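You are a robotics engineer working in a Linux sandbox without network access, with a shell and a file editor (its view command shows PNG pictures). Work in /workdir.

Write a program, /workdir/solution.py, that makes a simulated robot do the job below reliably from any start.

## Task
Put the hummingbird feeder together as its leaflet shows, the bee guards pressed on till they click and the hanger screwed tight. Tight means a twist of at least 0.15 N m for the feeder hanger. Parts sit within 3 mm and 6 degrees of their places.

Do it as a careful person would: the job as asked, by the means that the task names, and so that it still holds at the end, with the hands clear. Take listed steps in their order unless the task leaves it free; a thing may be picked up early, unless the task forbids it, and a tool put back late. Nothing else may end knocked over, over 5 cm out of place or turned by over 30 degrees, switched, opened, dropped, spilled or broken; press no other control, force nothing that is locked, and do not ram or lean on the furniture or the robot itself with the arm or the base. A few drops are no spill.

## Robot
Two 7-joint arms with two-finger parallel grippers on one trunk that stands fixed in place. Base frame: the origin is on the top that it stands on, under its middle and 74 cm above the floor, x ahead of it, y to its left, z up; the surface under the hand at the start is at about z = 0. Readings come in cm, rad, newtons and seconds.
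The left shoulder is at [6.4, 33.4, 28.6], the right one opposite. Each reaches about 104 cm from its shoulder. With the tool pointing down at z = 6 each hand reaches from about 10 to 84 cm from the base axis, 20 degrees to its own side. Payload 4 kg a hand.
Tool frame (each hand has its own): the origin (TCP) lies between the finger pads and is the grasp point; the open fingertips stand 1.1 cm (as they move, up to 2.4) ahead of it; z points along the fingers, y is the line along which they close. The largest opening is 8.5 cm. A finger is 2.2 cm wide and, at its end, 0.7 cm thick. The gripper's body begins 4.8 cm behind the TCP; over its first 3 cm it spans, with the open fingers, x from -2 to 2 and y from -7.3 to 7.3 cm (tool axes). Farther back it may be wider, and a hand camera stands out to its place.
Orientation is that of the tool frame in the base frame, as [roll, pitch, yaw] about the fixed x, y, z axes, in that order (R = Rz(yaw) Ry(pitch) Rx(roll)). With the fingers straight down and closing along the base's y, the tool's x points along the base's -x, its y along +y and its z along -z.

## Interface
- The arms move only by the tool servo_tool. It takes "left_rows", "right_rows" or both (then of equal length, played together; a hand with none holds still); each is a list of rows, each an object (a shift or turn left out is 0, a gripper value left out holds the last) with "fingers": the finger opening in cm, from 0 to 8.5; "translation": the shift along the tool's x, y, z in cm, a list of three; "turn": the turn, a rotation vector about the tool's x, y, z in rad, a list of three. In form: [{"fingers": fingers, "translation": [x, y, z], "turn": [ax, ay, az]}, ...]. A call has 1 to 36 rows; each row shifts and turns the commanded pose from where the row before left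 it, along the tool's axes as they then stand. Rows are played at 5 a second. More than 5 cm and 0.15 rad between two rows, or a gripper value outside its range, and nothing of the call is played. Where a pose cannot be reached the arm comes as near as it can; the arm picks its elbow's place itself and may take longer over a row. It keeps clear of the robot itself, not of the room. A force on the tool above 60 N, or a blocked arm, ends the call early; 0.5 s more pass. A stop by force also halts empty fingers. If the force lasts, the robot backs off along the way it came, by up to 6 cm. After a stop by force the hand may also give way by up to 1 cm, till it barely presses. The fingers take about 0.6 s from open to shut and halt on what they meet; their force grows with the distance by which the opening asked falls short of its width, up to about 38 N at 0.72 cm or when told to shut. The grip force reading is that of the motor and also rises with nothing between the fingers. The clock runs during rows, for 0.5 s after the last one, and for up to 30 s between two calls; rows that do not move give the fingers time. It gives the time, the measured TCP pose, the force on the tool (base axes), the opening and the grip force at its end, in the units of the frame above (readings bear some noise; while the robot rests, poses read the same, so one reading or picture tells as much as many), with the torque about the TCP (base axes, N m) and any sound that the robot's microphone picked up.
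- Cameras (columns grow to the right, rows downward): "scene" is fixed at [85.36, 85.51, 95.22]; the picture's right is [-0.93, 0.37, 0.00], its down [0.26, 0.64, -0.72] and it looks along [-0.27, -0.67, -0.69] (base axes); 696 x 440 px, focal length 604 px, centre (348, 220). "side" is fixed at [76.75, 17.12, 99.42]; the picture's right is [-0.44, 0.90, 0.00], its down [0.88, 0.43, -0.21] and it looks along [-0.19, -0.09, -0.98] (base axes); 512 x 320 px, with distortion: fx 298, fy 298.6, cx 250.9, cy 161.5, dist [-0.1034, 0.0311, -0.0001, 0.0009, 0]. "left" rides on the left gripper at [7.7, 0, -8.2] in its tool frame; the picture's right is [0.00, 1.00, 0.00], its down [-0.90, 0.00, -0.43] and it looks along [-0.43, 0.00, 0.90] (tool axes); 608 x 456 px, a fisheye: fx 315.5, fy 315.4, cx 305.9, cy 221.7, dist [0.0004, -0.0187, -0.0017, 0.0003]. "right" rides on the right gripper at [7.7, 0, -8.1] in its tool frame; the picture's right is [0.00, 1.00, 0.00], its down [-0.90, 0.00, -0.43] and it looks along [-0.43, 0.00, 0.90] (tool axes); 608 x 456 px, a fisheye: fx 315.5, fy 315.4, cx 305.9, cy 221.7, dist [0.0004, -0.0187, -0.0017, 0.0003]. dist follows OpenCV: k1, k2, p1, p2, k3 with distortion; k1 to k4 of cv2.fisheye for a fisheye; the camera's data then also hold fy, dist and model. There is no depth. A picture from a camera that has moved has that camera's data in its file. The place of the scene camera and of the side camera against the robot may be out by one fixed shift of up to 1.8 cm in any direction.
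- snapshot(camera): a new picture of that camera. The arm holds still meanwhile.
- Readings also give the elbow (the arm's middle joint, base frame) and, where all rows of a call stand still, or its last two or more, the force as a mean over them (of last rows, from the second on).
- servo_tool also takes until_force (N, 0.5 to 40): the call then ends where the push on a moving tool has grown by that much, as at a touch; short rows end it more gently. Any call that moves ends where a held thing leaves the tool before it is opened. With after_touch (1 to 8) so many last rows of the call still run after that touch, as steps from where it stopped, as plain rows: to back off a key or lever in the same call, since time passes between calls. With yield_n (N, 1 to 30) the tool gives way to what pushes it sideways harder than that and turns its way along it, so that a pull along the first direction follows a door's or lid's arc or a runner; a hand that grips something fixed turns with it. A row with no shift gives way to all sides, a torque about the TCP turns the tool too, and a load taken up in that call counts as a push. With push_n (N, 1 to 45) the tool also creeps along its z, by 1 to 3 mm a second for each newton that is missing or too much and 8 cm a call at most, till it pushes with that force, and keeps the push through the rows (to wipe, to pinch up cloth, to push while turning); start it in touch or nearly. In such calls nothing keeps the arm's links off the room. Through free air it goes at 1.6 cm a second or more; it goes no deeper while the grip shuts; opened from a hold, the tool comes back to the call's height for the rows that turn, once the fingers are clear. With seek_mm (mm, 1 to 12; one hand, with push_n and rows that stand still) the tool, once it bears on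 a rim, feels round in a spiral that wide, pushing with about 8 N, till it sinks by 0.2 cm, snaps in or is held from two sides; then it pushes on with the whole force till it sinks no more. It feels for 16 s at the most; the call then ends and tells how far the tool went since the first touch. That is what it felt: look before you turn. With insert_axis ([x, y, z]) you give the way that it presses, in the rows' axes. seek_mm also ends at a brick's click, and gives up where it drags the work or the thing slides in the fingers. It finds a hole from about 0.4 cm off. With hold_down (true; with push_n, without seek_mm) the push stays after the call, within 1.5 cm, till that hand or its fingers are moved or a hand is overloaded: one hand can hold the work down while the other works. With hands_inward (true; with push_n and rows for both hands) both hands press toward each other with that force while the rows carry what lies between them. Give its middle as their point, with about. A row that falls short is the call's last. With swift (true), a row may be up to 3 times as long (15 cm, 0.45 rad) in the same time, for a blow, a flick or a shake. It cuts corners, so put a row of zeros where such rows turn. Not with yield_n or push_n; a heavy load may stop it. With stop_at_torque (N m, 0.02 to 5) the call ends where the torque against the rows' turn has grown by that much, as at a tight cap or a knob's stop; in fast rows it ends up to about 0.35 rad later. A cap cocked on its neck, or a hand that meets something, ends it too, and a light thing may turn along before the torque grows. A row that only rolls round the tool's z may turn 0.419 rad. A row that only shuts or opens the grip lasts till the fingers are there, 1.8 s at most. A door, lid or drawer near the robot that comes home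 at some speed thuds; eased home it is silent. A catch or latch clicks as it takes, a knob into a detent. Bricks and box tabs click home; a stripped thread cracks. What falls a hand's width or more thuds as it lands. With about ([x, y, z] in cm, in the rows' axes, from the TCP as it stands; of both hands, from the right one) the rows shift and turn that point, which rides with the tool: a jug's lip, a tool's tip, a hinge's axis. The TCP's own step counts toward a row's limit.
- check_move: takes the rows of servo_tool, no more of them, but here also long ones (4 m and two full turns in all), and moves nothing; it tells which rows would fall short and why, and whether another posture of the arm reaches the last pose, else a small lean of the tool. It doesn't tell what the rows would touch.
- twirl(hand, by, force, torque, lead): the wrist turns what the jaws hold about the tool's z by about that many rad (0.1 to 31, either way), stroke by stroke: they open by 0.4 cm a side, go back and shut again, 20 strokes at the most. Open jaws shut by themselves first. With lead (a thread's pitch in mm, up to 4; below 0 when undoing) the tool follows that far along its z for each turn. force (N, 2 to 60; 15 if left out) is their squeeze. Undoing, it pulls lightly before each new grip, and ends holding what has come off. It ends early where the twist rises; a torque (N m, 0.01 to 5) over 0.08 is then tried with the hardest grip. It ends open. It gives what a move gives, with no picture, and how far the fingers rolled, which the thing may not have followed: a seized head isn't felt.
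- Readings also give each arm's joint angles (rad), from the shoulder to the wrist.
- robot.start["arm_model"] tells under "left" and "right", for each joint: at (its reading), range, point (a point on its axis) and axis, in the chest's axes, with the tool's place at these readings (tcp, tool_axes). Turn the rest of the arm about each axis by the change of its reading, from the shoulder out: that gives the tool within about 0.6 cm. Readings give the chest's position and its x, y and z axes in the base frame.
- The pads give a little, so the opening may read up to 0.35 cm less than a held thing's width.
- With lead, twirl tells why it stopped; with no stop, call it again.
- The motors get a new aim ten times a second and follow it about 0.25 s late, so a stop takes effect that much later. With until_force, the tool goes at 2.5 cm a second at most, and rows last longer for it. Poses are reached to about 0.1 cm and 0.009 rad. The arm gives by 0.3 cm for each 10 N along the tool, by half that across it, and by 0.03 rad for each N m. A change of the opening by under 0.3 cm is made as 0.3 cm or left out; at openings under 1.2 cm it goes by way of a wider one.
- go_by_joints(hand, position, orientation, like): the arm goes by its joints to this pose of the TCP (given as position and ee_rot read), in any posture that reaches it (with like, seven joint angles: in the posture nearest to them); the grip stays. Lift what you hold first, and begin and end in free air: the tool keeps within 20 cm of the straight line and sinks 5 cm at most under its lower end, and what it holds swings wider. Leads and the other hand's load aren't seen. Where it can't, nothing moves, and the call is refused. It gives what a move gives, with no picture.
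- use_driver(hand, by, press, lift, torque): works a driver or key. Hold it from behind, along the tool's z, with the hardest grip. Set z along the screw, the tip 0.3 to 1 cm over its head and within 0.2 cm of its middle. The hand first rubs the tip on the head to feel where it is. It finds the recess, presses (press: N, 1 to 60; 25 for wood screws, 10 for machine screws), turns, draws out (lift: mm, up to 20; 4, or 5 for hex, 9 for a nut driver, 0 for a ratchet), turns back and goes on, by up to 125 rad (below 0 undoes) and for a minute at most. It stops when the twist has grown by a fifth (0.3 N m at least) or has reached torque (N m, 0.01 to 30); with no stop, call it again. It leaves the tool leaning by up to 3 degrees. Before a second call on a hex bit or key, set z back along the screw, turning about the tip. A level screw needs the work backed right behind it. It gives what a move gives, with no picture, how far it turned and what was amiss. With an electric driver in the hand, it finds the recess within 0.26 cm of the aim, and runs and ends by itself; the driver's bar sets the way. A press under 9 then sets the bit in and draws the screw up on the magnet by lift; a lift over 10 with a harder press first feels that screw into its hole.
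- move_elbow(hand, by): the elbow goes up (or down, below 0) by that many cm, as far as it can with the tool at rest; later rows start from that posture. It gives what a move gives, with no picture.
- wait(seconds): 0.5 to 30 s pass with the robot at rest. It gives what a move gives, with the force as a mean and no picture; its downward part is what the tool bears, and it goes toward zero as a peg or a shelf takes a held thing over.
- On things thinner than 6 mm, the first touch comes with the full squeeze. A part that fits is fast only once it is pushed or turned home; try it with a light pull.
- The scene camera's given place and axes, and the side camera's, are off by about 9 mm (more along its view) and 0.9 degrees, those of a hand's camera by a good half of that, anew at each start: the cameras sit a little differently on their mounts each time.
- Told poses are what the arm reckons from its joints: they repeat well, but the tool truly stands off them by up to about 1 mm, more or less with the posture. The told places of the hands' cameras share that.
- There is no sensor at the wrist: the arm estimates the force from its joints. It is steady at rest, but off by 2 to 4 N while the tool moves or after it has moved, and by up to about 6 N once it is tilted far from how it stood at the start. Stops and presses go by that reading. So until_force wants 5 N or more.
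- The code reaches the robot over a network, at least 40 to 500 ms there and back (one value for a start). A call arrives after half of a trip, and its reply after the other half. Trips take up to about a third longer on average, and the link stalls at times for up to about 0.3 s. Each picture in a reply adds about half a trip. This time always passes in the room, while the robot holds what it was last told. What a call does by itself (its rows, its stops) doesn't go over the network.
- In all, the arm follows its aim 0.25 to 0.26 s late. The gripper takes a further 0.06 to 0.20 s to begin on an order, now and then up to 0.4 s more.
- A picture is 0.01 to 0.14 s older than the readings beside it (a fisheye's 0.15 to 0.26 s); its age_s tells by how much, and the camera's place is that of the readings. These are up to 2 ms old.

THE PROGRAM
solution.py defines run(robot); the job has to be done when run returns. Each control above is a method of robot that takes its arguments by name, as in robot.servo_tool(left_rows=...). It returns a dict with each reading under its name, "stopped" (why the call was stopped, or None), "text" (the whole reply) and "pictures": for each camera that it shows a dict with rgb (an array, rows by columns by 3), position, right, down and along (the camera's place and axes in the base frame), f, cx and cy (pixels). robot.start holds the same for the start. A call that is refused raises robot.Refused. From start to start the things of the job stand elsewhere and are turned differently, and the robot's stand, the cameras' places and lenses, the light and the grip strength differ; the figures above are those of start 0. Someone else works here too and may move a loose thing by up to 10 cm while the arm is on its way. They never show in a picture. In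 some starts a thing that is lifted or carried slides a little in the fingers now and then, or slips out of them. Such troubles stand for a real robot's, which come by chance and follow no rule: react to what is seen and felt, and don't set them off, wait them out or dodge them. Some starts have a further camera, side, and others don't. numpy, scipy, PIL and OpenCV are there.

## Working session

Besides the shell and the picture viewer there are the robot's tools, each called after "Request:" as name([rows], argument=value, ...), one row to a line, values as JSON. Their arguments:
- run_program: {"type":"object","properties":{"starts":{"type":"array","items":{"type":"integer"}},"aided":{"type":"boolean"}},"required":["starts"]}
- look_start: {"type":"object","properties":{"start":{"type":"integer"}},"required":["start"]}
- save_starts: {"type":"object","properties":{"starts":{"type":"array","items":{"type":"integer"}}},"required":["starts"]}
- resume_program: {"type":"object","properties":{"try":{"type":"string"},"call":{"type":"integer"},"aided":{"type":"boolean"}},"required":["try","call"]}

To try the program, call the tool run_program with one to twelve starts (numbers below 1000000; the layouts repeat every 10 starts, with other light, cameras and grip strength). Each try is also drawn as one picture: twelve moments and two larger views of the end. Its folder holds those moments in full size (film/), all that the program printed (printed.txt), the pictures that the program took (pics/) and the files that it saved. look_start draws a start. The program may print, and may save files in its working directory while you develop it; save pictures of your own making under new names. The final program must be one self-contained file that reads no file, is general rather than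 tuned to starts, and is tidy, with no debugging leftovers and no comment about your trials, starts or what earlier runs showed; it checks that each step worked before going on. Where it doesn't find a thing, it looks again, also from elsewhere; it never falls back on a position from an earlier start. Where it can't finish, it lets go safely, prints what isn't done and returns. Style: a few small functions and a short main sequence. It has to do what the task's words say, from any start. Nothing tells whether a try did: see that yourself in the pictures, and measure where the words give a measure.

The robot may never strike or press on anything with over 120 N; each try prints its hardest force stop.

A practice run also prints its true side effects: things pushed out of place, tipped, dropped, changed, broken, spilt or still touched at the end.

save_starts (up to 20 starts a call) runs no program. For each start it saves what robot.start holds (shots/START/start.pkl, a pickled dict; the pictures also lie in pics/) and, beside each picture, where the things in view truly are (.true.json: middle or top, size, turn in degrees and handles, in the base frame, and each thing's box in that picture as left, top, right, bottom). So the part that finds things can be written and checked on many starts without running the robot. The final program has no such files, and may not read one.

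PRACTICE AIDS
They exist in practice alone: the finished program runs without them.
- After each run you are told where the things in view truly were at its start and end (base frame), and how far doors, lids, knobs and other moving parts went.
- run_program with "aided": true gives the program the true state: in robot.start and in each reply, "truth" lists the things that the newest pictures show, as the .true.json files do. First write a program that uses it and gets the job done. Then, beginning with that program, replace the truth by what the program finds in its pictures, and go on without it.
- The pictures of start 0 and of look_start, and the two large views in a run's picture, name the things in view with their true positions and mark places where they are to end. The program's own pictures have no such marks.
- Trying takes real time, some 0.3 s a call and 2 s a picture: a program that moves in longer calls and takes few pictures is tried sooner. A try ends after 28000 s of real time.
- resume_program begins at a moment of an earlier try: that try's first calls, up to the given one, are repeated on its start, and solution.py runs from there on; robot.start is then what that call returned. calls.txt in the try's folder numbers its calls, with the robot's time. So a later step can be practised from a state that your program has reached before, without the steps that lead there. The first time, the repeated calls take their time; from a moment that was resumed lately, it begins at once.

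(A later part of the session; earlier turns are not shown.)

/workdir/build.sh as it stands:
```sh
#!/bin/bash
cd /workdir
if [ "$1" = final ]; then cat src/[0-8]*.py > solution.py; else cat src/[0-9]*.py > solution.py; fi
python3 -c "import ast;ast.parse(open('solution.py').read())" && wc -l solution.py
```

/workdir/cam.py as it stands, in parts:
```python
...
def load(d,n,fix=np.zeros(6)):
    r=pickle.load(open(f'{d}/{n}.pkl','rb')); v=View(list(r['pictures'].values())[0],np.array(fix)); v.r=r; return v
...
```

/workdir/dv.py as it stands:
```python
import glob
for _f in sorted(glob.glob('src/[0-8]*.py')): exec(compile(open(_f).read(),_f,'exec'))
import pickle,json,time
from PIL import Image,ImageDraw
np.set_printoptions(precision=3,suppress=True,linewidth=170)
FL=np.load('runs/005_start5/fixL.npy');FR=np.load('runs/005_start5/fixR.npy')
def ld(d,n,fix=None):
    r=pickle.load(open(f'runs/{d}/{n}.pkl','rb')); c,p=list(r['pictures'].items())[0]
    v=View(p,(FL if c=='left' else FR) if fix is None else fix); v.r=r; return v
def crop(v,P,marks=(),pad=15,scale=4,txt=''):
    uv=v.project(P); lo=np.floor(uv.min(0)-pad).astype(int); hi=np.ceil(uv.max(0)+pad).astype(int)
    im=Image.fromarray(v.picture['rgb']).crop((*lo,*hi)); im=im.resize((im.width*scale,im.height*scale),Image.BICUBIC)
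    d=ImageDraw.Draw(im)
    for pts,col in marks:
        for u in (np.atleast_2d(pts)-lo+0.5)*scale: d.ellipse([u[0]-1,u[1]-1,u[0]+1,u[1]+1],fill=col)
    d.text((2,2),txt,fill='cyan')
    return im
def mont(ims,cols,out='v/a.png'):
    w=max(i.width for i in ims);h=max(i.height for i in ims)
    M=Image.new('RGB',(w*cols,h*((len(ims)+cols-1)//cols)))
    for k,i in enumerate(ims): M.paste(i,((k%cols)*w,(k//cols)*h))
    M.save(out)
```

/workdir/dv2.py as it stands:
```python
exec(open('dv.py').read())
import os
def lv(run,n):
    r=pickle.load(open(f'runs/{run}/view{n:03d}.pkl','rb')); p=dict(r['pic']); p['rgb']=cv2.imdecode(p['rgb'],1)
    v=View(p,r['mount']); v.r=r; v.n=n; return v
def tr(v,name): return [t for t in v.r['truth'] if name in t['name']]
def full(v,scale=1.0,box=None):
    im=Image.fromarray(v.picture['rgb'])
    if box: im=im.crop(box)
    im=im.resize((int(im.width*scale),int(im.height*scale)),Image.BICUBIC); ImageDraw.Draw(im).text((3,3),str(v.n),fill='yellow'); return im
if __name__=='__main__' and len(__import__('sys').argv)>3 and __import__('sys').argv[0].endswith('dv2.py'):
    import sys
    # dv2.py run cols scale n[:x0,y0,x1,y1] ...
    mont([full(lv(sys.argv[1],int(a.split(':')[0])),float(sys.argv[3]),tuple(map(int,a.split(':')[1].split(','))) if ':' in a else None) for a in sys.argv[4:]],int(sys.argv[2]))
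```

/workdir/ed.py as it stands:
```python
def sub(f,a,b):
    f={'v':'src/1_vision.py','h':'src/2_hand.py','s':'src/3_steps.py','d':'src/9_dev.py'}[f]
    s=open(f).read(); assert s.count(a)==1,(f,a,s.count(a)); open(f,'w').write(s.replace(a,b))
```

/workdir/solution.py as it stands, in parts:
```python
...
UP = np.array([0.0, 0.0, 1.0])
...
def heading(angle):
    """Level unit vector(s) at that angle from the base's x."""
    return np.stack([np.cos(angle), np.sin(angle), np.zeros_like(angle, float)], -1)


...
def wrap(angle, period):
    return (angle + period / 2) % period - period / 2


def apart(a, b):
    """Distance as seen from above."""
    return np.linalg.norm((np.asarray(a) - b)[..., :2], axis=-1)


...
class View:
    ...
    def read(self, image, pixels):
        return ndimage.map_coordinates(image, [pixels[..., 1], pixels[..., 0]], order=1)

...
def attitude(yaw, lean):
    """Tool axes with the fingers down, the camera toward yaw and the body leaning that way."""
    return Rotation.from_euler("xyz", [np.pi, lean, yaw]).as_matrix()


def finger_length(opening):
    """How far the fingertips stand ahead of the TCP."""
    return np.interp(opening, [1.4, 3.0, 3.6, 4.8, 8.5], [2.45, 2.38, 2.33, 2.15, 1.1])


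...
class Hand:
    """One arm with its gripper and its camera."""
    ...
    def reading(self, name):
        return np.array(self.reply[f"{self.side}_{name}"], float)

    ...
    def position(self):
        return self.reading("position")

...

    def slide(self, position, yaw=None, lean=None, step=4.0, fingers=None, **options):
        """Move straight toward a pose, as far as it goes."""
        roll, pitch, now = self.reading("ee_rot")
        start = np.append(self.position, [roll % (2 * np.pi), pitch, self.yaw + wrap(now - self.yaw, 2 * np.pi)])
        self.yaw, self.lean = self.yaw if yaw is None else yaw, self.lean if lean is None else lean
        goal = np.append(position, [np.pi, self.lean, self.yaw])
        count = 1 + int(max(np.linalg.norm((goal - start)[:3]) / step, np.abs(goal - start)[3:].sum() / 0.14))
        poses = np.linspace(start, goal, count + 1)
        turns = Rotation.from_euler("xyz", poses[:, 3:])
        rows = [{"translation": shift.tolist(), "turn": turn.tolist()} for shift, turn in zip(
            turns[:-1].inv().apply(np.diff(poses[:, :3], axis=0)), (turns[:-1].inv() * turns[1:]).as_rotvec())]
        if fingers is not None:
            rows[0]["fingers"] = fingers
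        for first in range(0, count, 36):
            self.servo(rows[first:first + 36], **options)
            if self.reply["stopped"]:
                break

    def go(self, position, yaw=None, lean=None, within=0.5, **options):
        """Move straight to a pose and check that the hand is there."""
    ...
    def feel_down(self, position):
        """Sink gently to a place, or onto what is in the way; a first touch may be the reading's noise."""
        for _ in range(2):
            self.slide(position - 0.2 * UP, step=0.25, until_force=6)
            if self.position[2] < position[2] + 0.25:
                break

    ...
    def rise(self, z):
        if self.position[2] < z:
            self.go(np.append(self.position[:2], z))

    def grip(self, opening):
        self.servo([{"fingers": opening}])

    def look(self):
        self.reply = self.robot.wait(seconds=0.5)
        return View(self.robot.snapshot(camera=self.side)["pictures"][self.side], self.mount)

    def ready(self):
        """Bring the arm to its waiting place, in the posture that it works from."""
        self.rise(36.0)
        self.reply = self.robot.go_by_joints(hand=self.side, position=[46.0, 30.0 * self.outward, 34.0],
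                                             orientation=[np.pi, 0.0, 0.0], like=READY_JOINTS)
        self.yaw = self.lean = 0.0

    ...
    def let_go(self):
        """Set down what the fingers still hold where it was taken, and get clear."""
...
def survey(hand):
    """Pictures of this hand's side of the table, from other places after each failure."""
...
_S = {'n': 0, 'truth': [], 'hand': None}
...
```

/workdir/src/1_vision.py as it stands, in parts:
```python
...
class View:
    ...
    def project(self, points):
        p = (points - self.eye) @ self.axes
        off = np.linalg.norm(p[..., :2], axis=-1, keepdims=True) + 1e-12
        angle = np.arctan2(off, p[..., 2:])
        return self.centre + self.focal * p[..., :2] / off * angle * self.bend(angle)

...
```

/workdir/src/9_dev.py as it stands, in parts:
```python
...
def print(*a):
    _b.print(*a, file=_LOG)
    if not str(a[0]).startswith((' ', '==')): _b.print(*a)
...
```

View /workdir/v/b.png

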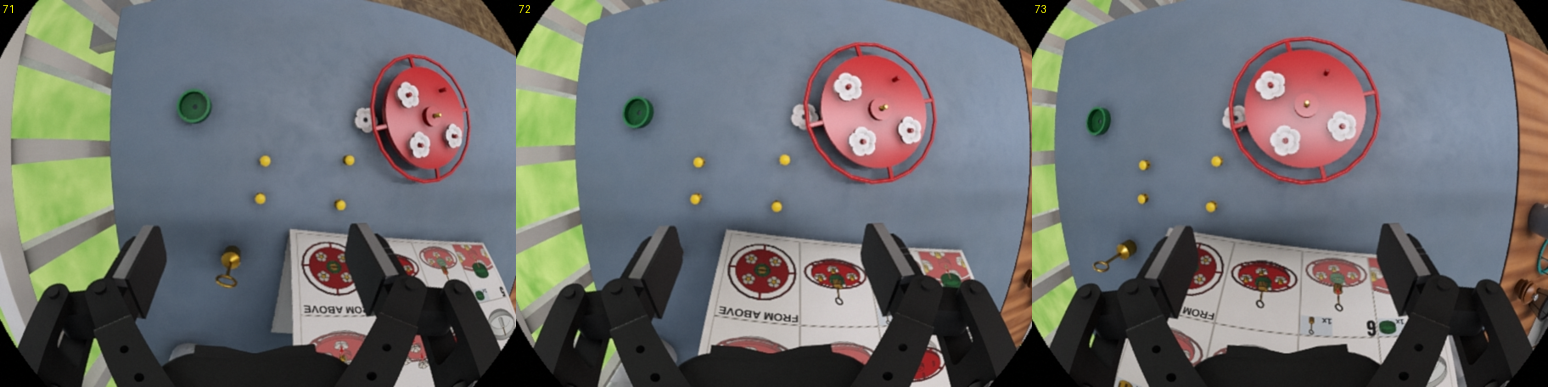

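View /workdir/v/a.png

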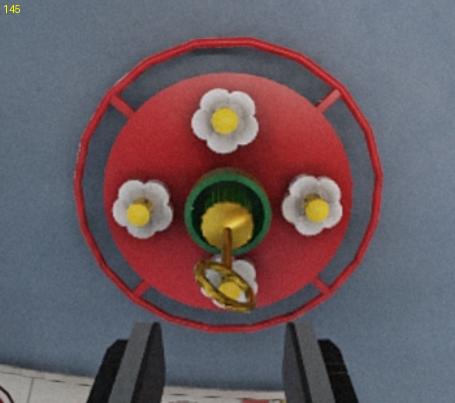

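View /workdir/runs/021_start39/film.png

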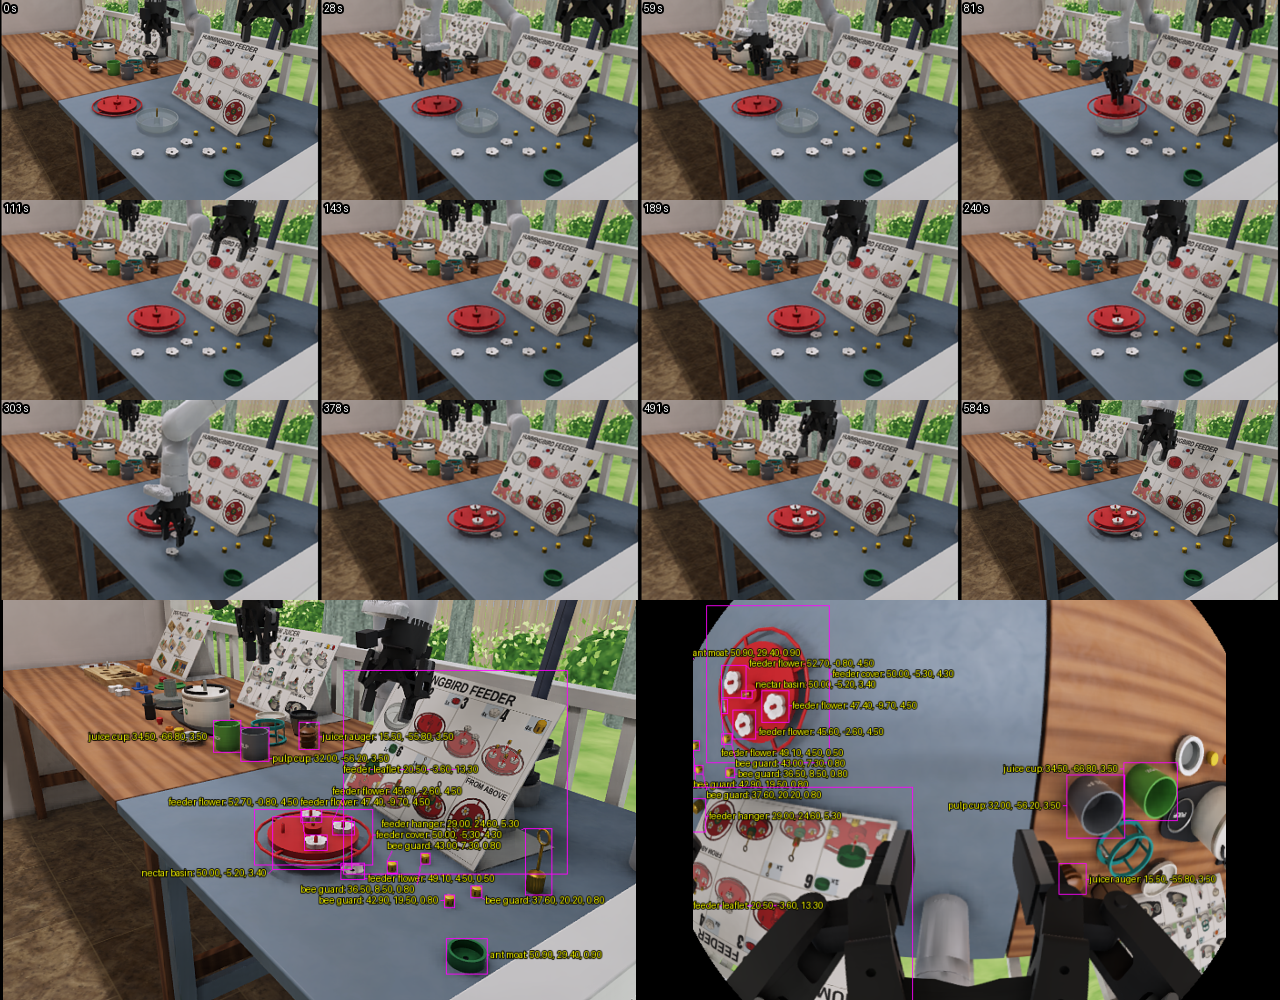

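```bash
cd /workdir; grep -n -E "^==|BA" runs/021_start40/log.txt | head -8 | cut -c1-110; grep -m1 "inspect \[L" runs/021_start40/log.txt; python3 - <<'EOF'
import pickle,re
d=pickle.load(open('runs/021_start40/view026.pkl','rb')); print(d['side'],d['mount'].round(4).tolist()); print(d['truth'][:3])
s=pickle.load(open('shots/0/start.pkl','rb')); m=s['arm_model']['left']
for k,v in m.items(): print(k,v)
EOF
awk '$2>125 && $2<140' runs/021_start40/calls.txt
```

```text
1:== 0.0 calibrate [0.00]
3:  BA [0.29, -0.062, -1.06, -0.006, -0.008, 0.001, 52.014, -30.008, 1.175] [1.1 0.1 0.1 0.7 0.  0.2 0.1 0.2 0
4:== 41.5 put_cover [F]
21:== 95.6 park []
22:== 99.1 calibrate [2.80]
24:  BA [-0.251, 0.148, 0.408, -0.006, 0.006, -0.0, 48.555, -3.607, 1.162] [1.2 0.1 0.1 0.6 0.6 0.2 0.6 0.2 0.
25:== 139.6 put_all [F flower]
108:== 345.0 put_all [F bee guard]
  . inspect [L F] -> v26 [48.49 -3.6   2.8 ] spoke -23.5 share 1.00 TRUE [48.5, -3.7] z2.8 yaw 67.0 tilt 0
left [-0.2509, 0.1477, 0.4076, -0.0056, 0.0059, -0.0002]
[{'name': 'nectar basin', 'centre': [48.5, -3.7, 3.4], 'size': [14.8, 14.8, 6.8], 'yaw': 78.0, 'tilt': 0, 'foot_top_z': [0.0, 6.8]}, {'name': 'feeder cover', 'centre': [48.5, -3.7, 4.3], 'size': [20.6, 20.6, 3.0], 'yaw': 67.0, 'tilt': 0, 'foot_top_z': [2.8, 5.8]}, {'name': 'feeder flower', 'centre': [61.4, 9.2, 0.5], 'size': [3.6, 3.4, 1.0], 'yaw': 98.0, 'tilt': 0, 'foot_top_z': [0.0, 1.1]}]
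at [0.83758, 0.47997, 1.42262, 1.63729, -0.47787, 1.44339, -2.50874]
range [[-3.05433, 3.05433], [-2.19911, 2.19911], [-3.05433, 3.05433], [0.03491, 2.53073], [-3.05433, 3.05433], [-2.04204, 2.04204], [-3.05433, 3.05433]]
point [[6.0, 33.0, -12.83], [6.4, 33.36, 0.0], [13.38, 26.57, 18.66], [20.18, 18.87, 37.03], [37.16, 30.61, 34.1], [45.65, 36.81, 32.75], [45.66, 36.8, 16.01]]
axis [[0.0, 0.0, -1.0], [0.743, 0.6693, 0.0], [0.3091, -0.3431, 0.887], [-0.4775, 0.7506, 0.4567], [0.8001, 0.5862, -0.1269], [-0.591, 0.8067, 0.0006], [-0.0002, 0.0006, -1.0]]
slides [False, False, False, False, False, False, False]
tcp [45.65, 36.81, 1.8]
tool_axes [[-1.0, 0.0006, 0.0002], [0.0006, 1.0, 0.0006], [-0.0002, 0.0006, -1.0]]
84 129.2 s servo_tool
85 130.3 s wait
86 130.4 s snapshot
87 134.0 s servo_tool
88 135.2 s wait
89 135.3 s snapshot
90 138.4 s servo_tool
91 139.6 s wait
92 139.7 s snapshot
```

```bash
cd /workdir; ./build.sh; cat >> solution.py <<'EOF'

def tp(hand, name, near):
    hand.look()
    c = [t for t in _S['truth'] if name in t['name']]
    return min(c, key=lambda t: apart(np.array(t['centre']), np.array(near))) if c else None

def xturn(hand, c, yaw, a, b, opening, spot, yaw2, zc, ahead, deep):
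    # c: grip point; tip centre = c + ahead along heading + deep below
    tip = c + ahead * heading(yaw) - deep * UP
    A, B = attitude(yaw, a), attitude(yaw2, b)
    fl = finger_length(opening - 1.2)
    goal = tip - fl * A[:, 2]
    hand.go(goal + 14 * UP, yaw, a, fingers=opening)
    hand.go(goal + 2 * UP, until_force=15)
    hand.slide(goal, step=0.5, until_force=10)
    hand.grip(0.0); print('  w', hand.reading('width'), hand.position - goal)
    off = (c - hand.position) @ hand.axes
    hand.rise(18)
    end = np.append(spot, zc) - B @ off
    hand.go(end + 14 * UP, yaw2, b); print('  w', hand.reading('width'), hand.reading('joint angles'))
    hand.go(end + 2 * UP, until_force=20)
    hand.look()
    hand.feel_down(end); print('  at', hand.position - end, hand.reading('wrist_force'))
    hand.look(); hand.robot.snapshot(camera='scene')
    hand.grip(opening)
    hand.go(hand.position + 14 * UP)
    hand.go(np.append(spot, 22) + [-2, 0, 0], 0.0, 0.0)

def run(robot):
    left = Hand(robot, "left")
    left.mount = np.array([-0.2509, 0.1477, 0.4076, -0.0056, 0.0059, -0.0002])
    left.ready()
    _S['verbose'] = True
    jobs = [('hanger', [40.1, 28.3, 1.6], 0.0, 0.55, -1.02, 3.9, [64, 20], 0.0, 1.35, 0.0, 0.4),
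            ('guard', [39.9, 22.0, 1.0], 0.0, 0.55, -1.02, 2.6, [52, 35], 0.0, 1.05, -0.1, 0.0),
            ('flower', [48.3, 19.5, 0.6], np.radians(160-72-90), 0.6, -1.2, 4.7, [46, 25], 0.0, 1.8, -0.5, -0.2),
            ('moat', [57.2, 28.9, 1.0], 0.0, 0.62, -1.25, 6.0, [61, 32], 0.0, 2.5, -0.4, 0.05)]
    for name, c, *rest in jobs:
        try:
            xturn(left, np.array(c), *rest)
        except Trouble as e:
            print('  !', name, e); left.let_go(); left.ready()
        print(name, tp(left, name, [*rest[4], 0]))
EOF
```

```text
881 solution.py
```

Request:
resume_program(try="021_start40", call=92, aided=true)

```text
start 40: the program crashed; ended at 270 s after 71 calls; force stops 0; side effects: none; picture: runs/022_start40/film.png
truly, at the start (base frame, cm): nectar basin middle [48.4, -3.8, 3.4], turned 78.0 degrees; feeder cover middle [52.0, -30.0, 1.5], turned 67.0 degrees; feeder flower middle [61.4, 9.2, 0.5], turned 98.0 degrees; feeder flower middle [54.7, 10.4, 0.5], turned 92.0 degrees; feeder flower middle [47.1, 9.4, 0.5], turned 144.0 degrees; feeder flower middle [48.3, 19.5, 0.5], turned 160.0 degrees; ant moat middle [57.2, 28.9, 0.9], turned 92.0 degrees; bee guard middle [37.3, 3.4, 0.8], turned 86.0 degrees; bee guard middle [39.9, 22.0, 0.8], turned 94.0 degrees; bee guard middle [35.8, 13.3, 0.8], turned 87.0 degrees; bee guard middle [39.1, 14.6, 0.8], turned 77.0 degrees; feeder hanger middle [40.1, 28.3, 5.3], turned 86.0 degrees; feeder leaflet middle [21.2, 2.6, 13.3], turned 96.0 degrees
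truly, at the end (base frame, cm): nectar basin middle [48.5, -3.7, 3.4], turned 78.0 degrees; feeder cover middle [48.5, -3.7, 4.3], turned 67.0 degrees; feeder flower middle [61.4, 9.2, 0.5], turned 98.0 degrees; feeder flower middle [54.7, 10.4, 0.5], turned 92.0 degrees; feeder flower middle [47.1, 9.4, 0.5], turned 144.0 degrees; feeder flower middle [57.0, 22.4, 0.5], turned 77.0 degrees; ant moat middle [55.2, 34.0, 0.9], turned 81.0 degrees; bee guard middle [37.3, 3.4, 0.8], turned 86.0 degrees; bee guard middle [35.6, 38.1, 0.8], turned 9.0 degrees; bee guard middle [35.8, 13.3, 0.8], turned 87.0 degrees; bee guard middle [39.1, 14.6, 0.8], turned 77.0 degrees; feeder hanger middle [60.3, 19.5, 1.3], turned 91.0 degrees; pulp cup middle [32.0, -56.2, 3.5], turned 90.0 degrees; juice cup middle [34.5, -66.8, 3.5], turned 90.0 degrees; juicer auger middle [15.5, -55.8, 3.5], turned 90.0 degrees
hanger {'name': 'feeder hanger', 'centre': [60.3, 19.6, 1.3], 'size': [2.9, 2.7, 10.6], 'yaw': 90.0, 'tilt': 90, 'foot_top_z': [-0.5, 3.1]}
guard {'name': 'bee guard', 'centre': [35.6, 38.1, 0.8], 'size': [1.4, 1.4, 1.5], 'yaw': 9.0, 'tilt': 180, 'foot_top_z': [0.0, 1.5]}
flower {'name': 'feeder flower', 'centre': [57.0, 22.4, 0.5], 'size': [3.6, 3.4, 1.0], 'yaw': 77.0, 'tilt': 0, 'foot_top_z': [0.0, 1.1]}
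Traceback (most recent call last):
  File "solution.py", line 921, in run
    xturn(left, np.array(c), *rest)
    ~~~~~^^^^^^^^^^^^^^^^^^^^^^^^^^
  File "solution.py", line 899, in xturn
    hand.rise(18)
    ~~~~~~~~~^^^^
  File "solution.py", line 382, in rise
    self.go(np.append(self.position[:2], z))
    ~~~~~~~^^^^^^^^^^^^^^^^^^^^^^^^^^^^^^^^^
  File "solution.py", line 361, in go
    raise Trouble(f"the {self.side} hand does not reach there")
<run_path>.Trouble: the left hand does not reach there

During handling of the above exception, another exception occurred:

Traceback (most recent call last):
  File "solution.py", line 923, in run
    print('  !', name, e); left.let_go(); left.ready()
                                          ~~~~~~~~~~^^
  File "solution.py", line 393, in ready
    self.rise(36.0)
    ~~~~~~~~~^^^^^^
  File "solution.py", line 382, in rise
    self.go(np.append(self.position[:2], z))
    ~~~~~~~^^^^^^^^^^^^^^^^^^^^^^^^^^^^^^^^^
  File "solution.py", line 361, in go
    raise Trouble(f"the {self.side} hand does not reach there")
<run_path>.Trouble: the left hand does not reach there
```

```bash
cd /workdir; cut -c1-170 runs/022_start40/log.txt | sed 's/ T \[[^]]*\]//' | head -80; ls runs/022_start40/pics | tr '\n' ' '
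```

```text
    > 146.6 l [41.26 28.27 17.21] F [ 2.7 -2.3  1.2] w 3.89  
    > 152.2 l [41.37 28.36  5.26] F [ 1.  -2.2  1.3] w 3.89  
    > 153.8 l [41.41 28.31  3.17] F [ 0.4 -2.1  0.4] w 3.89  
    > 155.0 l [41.4  28.29  3.19] F [ 1.2 -1.7  0.8] w 2.68  
  w 2.68 [ 0.05 -0.01 -0.05]
    > 156.5 l [41.36 28.27 18.11] F [ 2.4 -1.9 -0.5] w 2.68  
    > 159.8 l [62.5  19.91 16.63] F [-0.5  1.1 -0.1] w 2.68  
  w 2.68 [ 1.01  0.76  0.86  2.27  0.1  -0.64 -0.7 ]
    > 165.4 l [62.42 20.01  4.54] F [0.5 1.7 0.2] w 2.68  
    > 169.2 l [62.39 19.96  2.65] F [-0.1  1.9  4.5] w 2.68  
  at [-0.03 -0.03 -0.01] [-0.1  1.9  4.5]
    > 171.9 l [62.38 19.98  2.43] F [0.  1.3 1.4] w 3.89  
    > 173.4 l [62.37 20.09 16.51] F [-1.   1.1  1. ] w 3.89  
    > 176.2 l [62.   19.89 22.05] F [-0.8 -0.2 -0.5] w 3.89  
hanger {'name': 'feeder hanger', 'centre': [60.3, 19.6, 1.3], 'size': [2.9, 2.7, 10.6], 'yaw': 90.0, 'tilt': 90, 'foot_top_z': [-0.5, 3.1]}
    > 179.5 l [41.1  22.02 17.14] F [-0.2 -2.5  0. ] w 2.59  
    > 185.0 l [41.01 21.95  5.02] F [ 2.3 -2.   0.8] w 2.59  
    > 186.4 l [41.09 22.    3.12] F [ 2.4 -2.3  0.4] w 2.59  
    > 187.4 l [41.1  22.01  3.11] F [ 1.5 -2.   0.8] w 1.37  
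  w 1.37 [0.02 0.01 0.02]
    > 188.9 l [41.07 22.08 18.07] F [ 2.4 -2.   1.4] w 1.37  
    > 191.9 l [48.14 32.5  16.58] F [-0.8  1.5  0.4] w 1.37  
    > 192.8 l [48.24 32.56 16.56] F [-1.3  0.5 -0.7] w 1.37  
    > 193.7 l [48.27 32.65 16.55] F [-0.6  0.4 -0.1] w 1.37  
  ! guard the left hand does not reach there
    > 196.1 l [48.28 32.64 16.54] F [-0.6  0.4 -0.1] w 3.6  thud
    > 197.1 l [48.29 32.63 16.93] F [-0.5  0.3  0.1] w 3.6  
  . after let_go v4 [('guard', [35.6, 38.1, 0.8], 180), ('hanger', [60.3, 19.6, 1.3], 90)]
    > 200.2 l [48.36 32.63 36.05] F [0.5 1.  1.2] w 3.6  
guard {'name': 'bee guard', 'centre': [35.6, 38.1, 0.8], 'size': [1.4, 1.4, 1.5], 'yaw': 9.0, 'tilt': 180, 'foot_top_z': [0.0, 1.5]}
    > 209.0 l [49.09 19.48 16.91] F [ 2.2 -1.7  0.8] w 4.72  
    > 214.5 l [49.1  19.49  4.68] F [ 1.9 -2.4  1.3] w 4.72  
    > 216.8 l [49.11 19.49  2.62] F [ 1.2 -3.2  0.1] w 4.72  
    > 218.6 l [49.11 19.49  2.62] F [ 1.1 -3.2  0.4] w 3.6  
  w 3.6 [-0.01  0.02 -0.11]
    > 220.1 l [49.14 19.48 18.09] F [ 1.  -2.2  0.3] w 3.6  
    > 224.1 l [45.37 23.37 16.64] F [0.  1.4 0.9] w 3.6  
    > 224.9 l [45.38 23.36 16.65] F [-0.1  1.5  1. ] w 3.6  
    > 225.8 l [45.38 23.37 16.65] F [-0.1  1.4  0.9] w 3.6  
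  ! flower the left hand does not reach there
    > 228.3 l [45.38 23.36 16.64] F [-0.2  1.5  0.9] w 3.56  thud
    > 229.2 l [45.38 23.36 16.65] F [-0.1  1.5  1. ] w 3.56  
  . after let_go v6 [('guard', [35.6, 38.1, 0.8], 180), ('hanger', [60.3, 19.5, 1.3], 90)]
    > 239.8 l [45.34 23.36 36.01] F [-1.   2.9  0.9] w 3.56  
flower {'name': 'feeder flower', 'centre': [57.0, 22.4, 0.5], 'size': [3.6, 3.4, 1.0], 'yaw': 77.0, 'tilt': 0, 'foot_top_z': [0.0, 1.1]}
    > 249.2 l [58.04 29.04 16.82] F [ 0.8 -1.2 -0.7] w 5.96  
    > 250.1 l [58.05 29.04 16.88] F [ 0.6 -1.4 -0.6] w 5.96  
    > 250.9 l [57.94 28.98 16.82] F [ 1.6 -2.6  0.8] w 5.96  
    > 256.4 l [58.04 28.93  4.63] F [ 0.2 -1.6  0.1] w 5.96  
    > 257.8 l [58.09 28.92  2.68] F [ 0.9 -2.1  0.8] w 5.96  
    > 259.6 l [58.11 28.91  2.72] F [ 0.9 -2.2  0.9] w 4.81  
  w 4.81 [0.06 0.01 0.02]
    > 261.0 l [57.98 28.93 15.19] F [ 1.1 -2.1 -0.2] w 4.81  
    > 261.8 l [57.9  29.02 15.64] F [ 1.5 -1.8 -0.5] w 4.81  
    > 262.6 l [57.96 28.96 16.14] F [ 0.9 -2.2 -0.3] w 4.81  
  ! moat the left hand does not reach there
    > 265.1 l [57.96 28.95 16.09] F [ 0.9 -2.1 -0.6] w 4.75  thud
    > 266.0 l [57.97 28.89 16.81] F [ 1.  -3.   0.3] w 4.75  
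  . after let_go v8 [('guard', [35.6, 38.1, 0.8], 180), ('hanger', [60.3, 19.5, 1.3], 90)]
    > 268.2 l [58.   29.01 17.44] F [ 0.9 -1.9 -0.1] w 4.81  
    > 269.0 l [57.98 28.97 17.89] F [ 1.2 -2.3 -0.3] w 4.75  
    > 269.8 l [57.84 28.94 18.31] F [ 0.4 -2.3 -0.2] w 4.75  
114_left.json 114_left.png 128_left.json 128_left.png 131_left.json 131_left.png 132_scene.json 132_scene.png 137_left.json 137_left.png 152_left.json 152_left.png 157_left.json 157_left.png 172_left.json 172_left.png 177_left.json 177_left.png 192_left.json 192_left.png 
```

View /workdir/runs/022_start40/film.png

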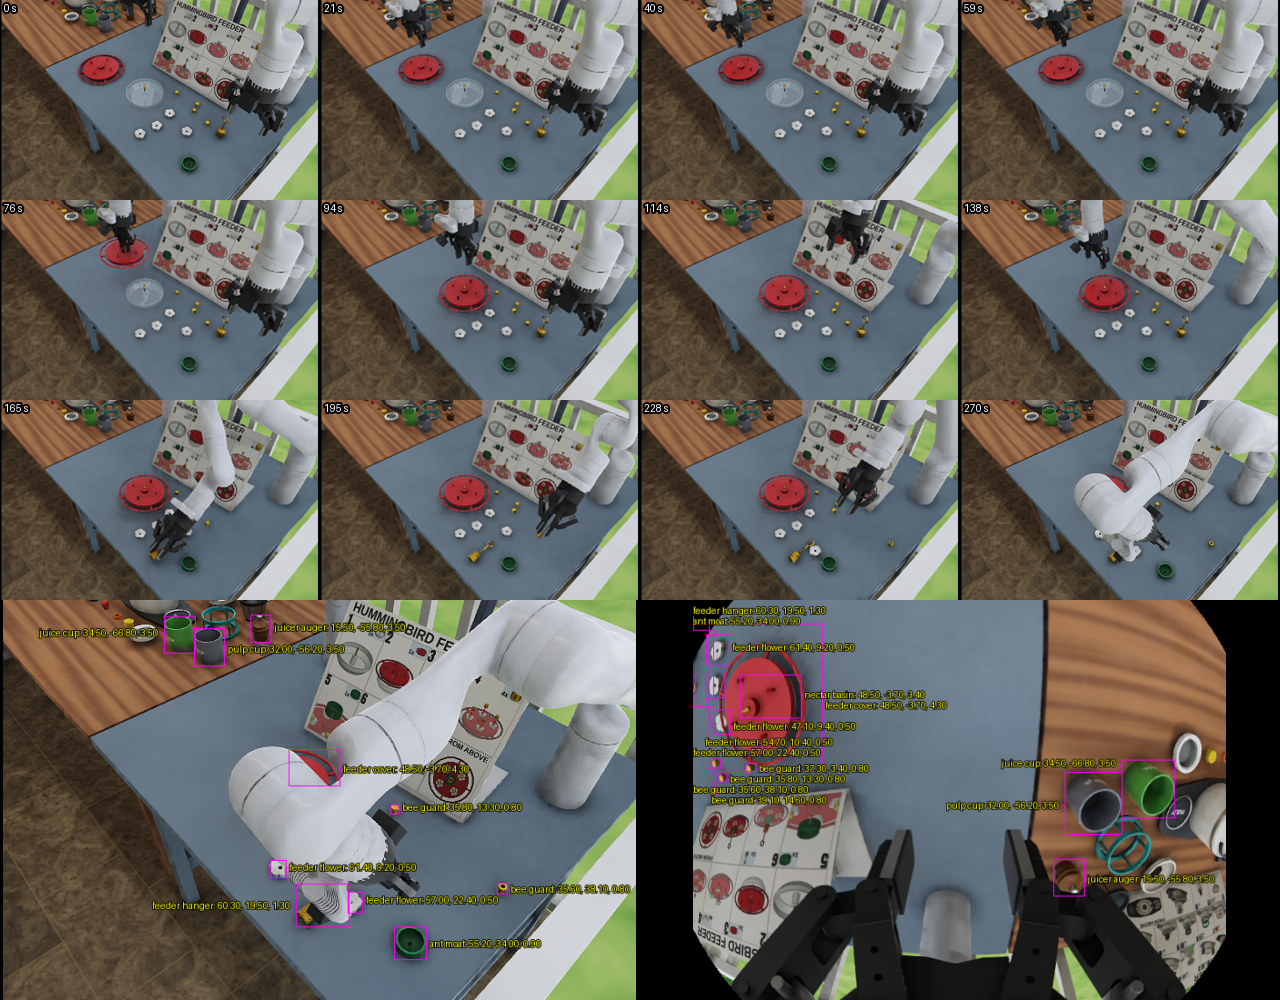

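```bash
cd /workdir; tail -3 runs/022_start40/calls.txt; python3 - <<'EOF'
exec(open('ed.py').read())
sub('h','''    def slide(self, position, yaw=None, lean=None, step=4.0, fingers=None, **options):
        """Move straight toward a pose, as far as it goes."""
        roll, pitch, now = self.reading("ee_rot")
        start = np.append(self.position, [roll % (2 * np.pi), pitch, self.yaw + wrap(now - self.yaw, 2 * np.pi)])
        self.yaw, self.lean = self.yaw if yaw is None else yaw, self.lean if lean is None else lean
        goal = np.append(position, [np.pi, self.lean, self.yaw])
        count = 1 + int(max(np.linalg.norm((goal - start)[:3]) / step, np.abs(goal - start)[3:].sum() / 0.14))
        poses = np.linspace(start, goal, count + 1)
        turns = Rotation.from_euler("xyz", poses[:, 3:])
        rows = [{"translation": shift.tolist(), "turn": turn.tolist()} for shift, turn in zip(
            turns[:-1].inv().apply(np.diff(poses[:, :3], axis=0)), (turns[:-1].inv() * turns[1:]).as_rotvec())]
        if fingers is not None:
            rows[0]["fingers"] = fingers
        for first in range(0, count, 36):
''','''    def rows_to(self, position, yaw, lean, step):
        roll, pitch, now = self.reading("ee_rot")
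        start = np.append(self.position, [roll % (2 * np.pi), pitch, self.yaw + wrap(now - self.yaw, 2 * np.pi)])
        goal = np.append(position, [np.pi, lean, yaw])
        count = 1 + int(max(np.linalg.norm((goal - start)[:3]) / step, np.abs(goal - start)[3:].sum() / 0.14))
        poses = np.linspace(start, goal, count + 1)
        turns = Rotation.from_euler("xyz", poses[:, 3:])
        return [{"translation": shift.tolist(), "turn": turn.tolist()} for shift, turn in zip(
            turns[:-1].inv().apply(np.diff(poses[:, :3], axis=0)), (turns[:-1].inv() * turns[1:]).as_rotvec())]

    def slide(self, position, yaw=None, lean=None, step=4.0, fingers=None, **options):
        """Move straight toward a pose, as far as it goes."""
        yaw, lean = self.yaw if yaw is None else yaw, self.lean if lean is None else lean
        rows = self.rows_to(position, yaw, lean, step)
        self.yaw, self.lean = yaw, lean
        if fingers is not None:
            rows[0]["fingers"] = fingers
        for first in range(0, len(rows), 36):
''')
sub('h','''        self.rise(36.0)
''','''        self.slide(np.append(self.position[:2], max(self.position[2], 36.0)), lean=0.0)
''')
EOF
./build.sh; cat >> solution.py <<'EOF'

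def around(hand, c, tag):
    for yaw, d in ((0, 2.0), (1.55, 2.0), (-1.55, 2.0), (0, -15.0)):
        if d > 0: hand.go(np.array([*c, 13.0]) + d * heading(yaw), yaw, 0.0, fingers=8.5)
        else: hand.go(np.array([*c, 13.0]) + [-5, 0, 0], 0.0, -0.9)
        v = hand.look(); print('  view', tag, v.n)

def run(robot):
    left = Hand(robot, "left")
    left.mount = np.array([-0.2509, 0.1477, 0.4076, -0.0056, 0.0059, -0.0002])
    left.ready()
    for pose in (([50, 20, 10], 0, 0), ([46, 25, 3], 0, -1.2), ([58, 22, 3], 1.5, -1.2), ([64, 22, 3], 0, 0.6)):
        r = robot.check_move(left_rows=left.rows_to(np.array(pose[0]), pose[1], pose[2], 4.0))
        print('  check', pose, {k: v for k, v in r.items()})
    survey(left)
    for tag, c in (('hanger', (64, 19.6)), ('flower', (57, 22.4)), ('moat', (55.2, 34)), ('guardinv', (35.6, 38.1))):
        try: around(left, c, tag)
        except Trouble as e: print('  !', e); left.ready()
EOF
```

```text
161 268.2 s servo_tool
162 269.0 s servo_tool
163 269.8 s servo_tool
885 solution.py
```

Request:
resume_program(try="022_start40", call=163, aided=true)

```text
start 40: the program ran to its end; ended at 368 s after 58 calls; force stops 0; side effects: none; picture: runs/023_start40/film.png
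truly, at the start (base frame, cm): nectar basin middle [48.4, -3.8, 3.4], turned 78.0 degrees; feeder cover middle [52.0, -30.0, 1.5], turned 67.0 degrees; feeder flower middle [61.4, 9.2, 0.5], turned 98.0 degrees; feeder flower middle [54.7, 10.4, 0.5], turned 92.0 degrees; feeder flower middle [47.1, 9.4, 0.5], turned 144.0 degrees; feeder flower middle [48.3, 19.5, 0.5], turned 160.0 degrees; ant moat middle [57.2, 28.9, 0.9], turned 92.0 degrees; bee guard middle [37.3, 3.4, 0.8], turned 86.0 degrees; bee guard middle [39.9, 22.0, 0.8], turned 94.0 degrees; bee guard middle [35.8, 13.3, 0.8], turned 87.0 degrees; bee guard middle [39.1, 14.6, 0.8], turned 77.0 degrees; feeder hanger middle [40.1, 28.3, 5.3], turned 86.0 degrees; feeder leaflet middle [21.2, 2.6, 13.3], turned 96.0 degrees
truly, at the end (base frame, cm): nectar basin middle [48.5, -3.7, 3.4], turned 78.0 degrees; feeder cover middle [48.5, -3.7, 4.3], turned 67.0 degrees; feeder flower middle [61.4, 9.2, 0.5], turned 98.0 degrees; feeder flower middle [54.7, 10.4, 0.5], turned 92.0 degrees; feeder flower middle [47.1, 9.4, 0.5], turned 144.0 degrees; feeder flower middle [57.0, 22.4, 0.5], turned 77.0 degrees; ant moat middle [57.2, 28.9, 0.9], turned 92.0 degrees; bee guard middle [37.3, 3.4, 0.8], turned 86.0 degrees; bee guard middle [35.6, 38.1, 0.8], turned 9.0 degrees; bee guard middle [35.8, 13.3, 0.8], turned 87.0 degrees; bee guard middle [39.1, 14.6, 0.8], turned 77.0 degrees; feeder hanger middle [60.3, 19.5, 1.3], turned 91.0 degrees; pulp cup middle [32.0, -56.2, 3.5], turned 90.0 degrees; juice cup middle [34.5, -66.8, 3.5], turned 90.0 degrees; juicer auger middle [15.5, -55.8, 3.5], turned 90.0 degrees; feeder leaflet middle [21.2, 2.6, 13.3], turned 96.0 degrees
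```

```bash
cd /workdir; cut -c1-900 runs/023_start40/log.txt | head -30
```

```text
  check ([50, 20, 10], 0, 0) {'stopped': None, 'text': 'every row is in reach', 'every row is in reach': '', 'truth': [{'name': 'nectar basin', 'centre': [48.5, -3.7, 3.4], 'size': [14.8, 14.8, 6.8], 'yaw': 78.0, 'tilt': 0, 'foot_top_z': [0.0, 6.8]}, {'name': 'feeder cover', 'centre': [48.5, -3.7, 4.3], 'size': [20.6, 20.6, 3.0], 'yaw': 67.0, 'tilt': 0, 'foot_top_z': [2.8, 5.8]}, {'name': 'feeder flower', 'centre': [61.4, 9.2, 0.5], 'size': [3.6, 3.4, 1.0], 'yaw': 98.0, 'tilt': 0, 'foot_top_z': [0.0, 1.1]}, {'name': 'feeder flower', 'centre': [54.7, 10.4, 0.5], 'size': [3.6, 3.4, 1.0], 'yaw': 92.0, 'tilt': 0, 'foot_top_z': [0.0, 1.1]}, {'name': 'feeder flower', 'centre': [47.1, 9.4, 0.5], 'size': [3.6, 3.4, 1.0], 'yaw': 144.0, 'tilt': 0, 'foot_top_z': [0.0, 1.1]}, {'name': 'feeder flower', 'centre': [57.0, 22.4, 0.5], 'size': [3.6, 3.4, 1.0], 'yaw': 77.0, 'tilt': 0, 'foot_top_z': [0.0, 1
  check ([46, 25, 3], 0, -1.2) {'stopped': None, 'text': 'left hand would fall short: row 6, 7, 8, 9 (row 6: joint 4 at its end (1 is at the shoulder); short by 2.4 cm and 0.087 rad; no clear posture reaches the last pose from here; it does with the tool turned by [0.087, 0.0, 0.244] rad about the base axes)', 'left hand would fall short': 'row 6, 7, 8, 9 (row 6: joint 4 at its end (1 is at the shoulder); short by 2.4 cm and 0.087 rad; no clear posture reaches the last pose from here; it does with the tool turned by [0.087, 0.0, 0.244] rad about the base axes)', 'truth': [{'name': 'nectar basin', 'centre': [48.5, -3.7, 3.4], 'size': [14.8, 14.8, 6.8], 'yaw': 78.0, 'tilt': 0, 'foot_top_z': [0.0, 6.8]}, {'name': 'feeder cover', 'centre': [48.5, -3.7, 4.3], 'size': [20.6, 20.6, 3.0], 'yaw': 67.0, 'tilt':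 0, 'foot_top_z': [2.8, 5.8]}, {'name': 'feeder flower', 'centre': [61.4, 9.2, 0.5], 'si
  check ([58, 22, 3], 1.5, -1.2) {'stopped': None, 'text': 'every row is in reach', 'every row is in reach': '', 'truth': [{'name': 'nectar basin', 'centre': [48.5, -3.7, 3.4], 'size': [14.8, 14.8, 6.8], 'yaw': 78.0, 'tilt': 0, 'foot_top_z': [0.0, 6.8]}, {'name': 'feeder cover', 'centre': [48.5, -3.7, 4.3], 'size': [20.6, 20.6, 3.0], 'yaw': 67.0, 'tilt': 0, 'foot_top_z': [2.8, 5.8]}, {'name': 'feeder flower', 'centre': [61.4, 9.2, 0.5], 'size': [3.6, 3.4, 1.0], 'yaw': 98.0, 'tilt': 0, 'foot_top_z': [0.0, 1.1]}, {'name': 'feeder flower', 'centre': [54.7, 10.4, 0.5], 'size': [3.6, 3.4, 1.0], 'yaw': 92.0, 'tilt': 0, 'foot_top_z': [0.0, 1.1]}, {'name': 'feeder flower', 'centre': [47.1, 9.4, 0.5], 'size': [3.6, 3.4, 1.0], 'yaw': 144.0, 'tilt': 0, 'foot_top_z': [0.0, 1.1]}, {'name': 'feeder flower', 'centre': [57.0, 22.4, 0.5], 'size': [3.6, 3.4, 1.0], 'yaw': 77.0, 'tilt': 0, 'foot_top_z': [0.
  check ([64, 22, 3], 0, 0.6) {'stopped': None, 'text': 'left hand would fall short: row 10 (row 10: joint 6 at its end (1 is at the shoulder); short by 3.3 cm and 0.052 rad; no clear posture reaches the last pose from here; it does with the tool turned by [0.297, -0.367, -0.209] rad about the base axes)', 'left hand would fall short': 'row 10 (row 10: joint 6 at its end (1 is at the shoulder); short by 3.3 cm and 0.052 rad; no clear posture reaches the last pose from here; it does with the tool turned by [0.297, -0.367, -0.209] rad about the base axes)', 'truth': [{'name': 'nectar basin', 'centre': [48.5, -3.7, 3.4], 'size': [14.8, 14.8, 6.8], 'yaw': 78.0, 'tilt': 0, 'foot_top_z': [0.0, 6.8]}, {'name': 'feeder cover', 'centre': [48.5, -3.7, 4.3], 'size': [20.6, 20.6, 3.0], 'yaw': 67.0, 'tilt': 0, 'foot_top_z':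 [2.8, 5.8]}, {'name': 'feeder flower', 'centre': [61.4, 9.2, 0.5], 'size': [3
  view hanger 4
  view hanger 5
  view hanger 6
  view hanger 7
  view flower 8
  view flower 9
  view flower 10
  view flower 11
  view moat 12
  view moat 13
    > 340.8 l [55.55 33.67 14.14] F [ 0.4 -0.5 -1.1] T [ 0.42  0.15 -0.06] w 8.51 stopped in row 20 (left hand): the arm was blocked (upper arm on something outside); the commanded pose is now 
  ! the left hand was stopped: stopped in row 20 (left hand): the arm was blocked (upper arm on something outside); the commanded pose is now the measured one
  view guardinv 14
  ! the left hand does not reach there
```

```bash
cd /workdir; cat > t42.py <<'EOF'
exec(open('dv2.py').read().split("if __name__")[0])
ims=[]
for n,c,r in ((4,(62,19.6),5),(5,(62,19.6),5),(7,(62,19.6),5),(8,(57,22.4),2.5),(9,(57,22.4),2.5),(12,(57.2,28.9),3),(14,(35.6,38.1),1.5),(1,(35.8,13.3),1.5)):
    v=lv('023_start40',n); u=v.project(np.array([*c,0.8])); s=np.linalg.norm(v.project(np.array([c[0],c[1]+r,0.8]))-u)*1.2
    im=Image.fromarray(v.picture['rgb']).crop((u[0]-s,u[1]-s,u[0]+s,u[1]+s)).resize((350,350),Image.BICUBIC); ImageDraw.Draw(im).text((3,3),str(n),fill='yellow'); ims.append(im)
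mont(ims,4)
EOF
python3 t42.py
```

```text
(no output)
```

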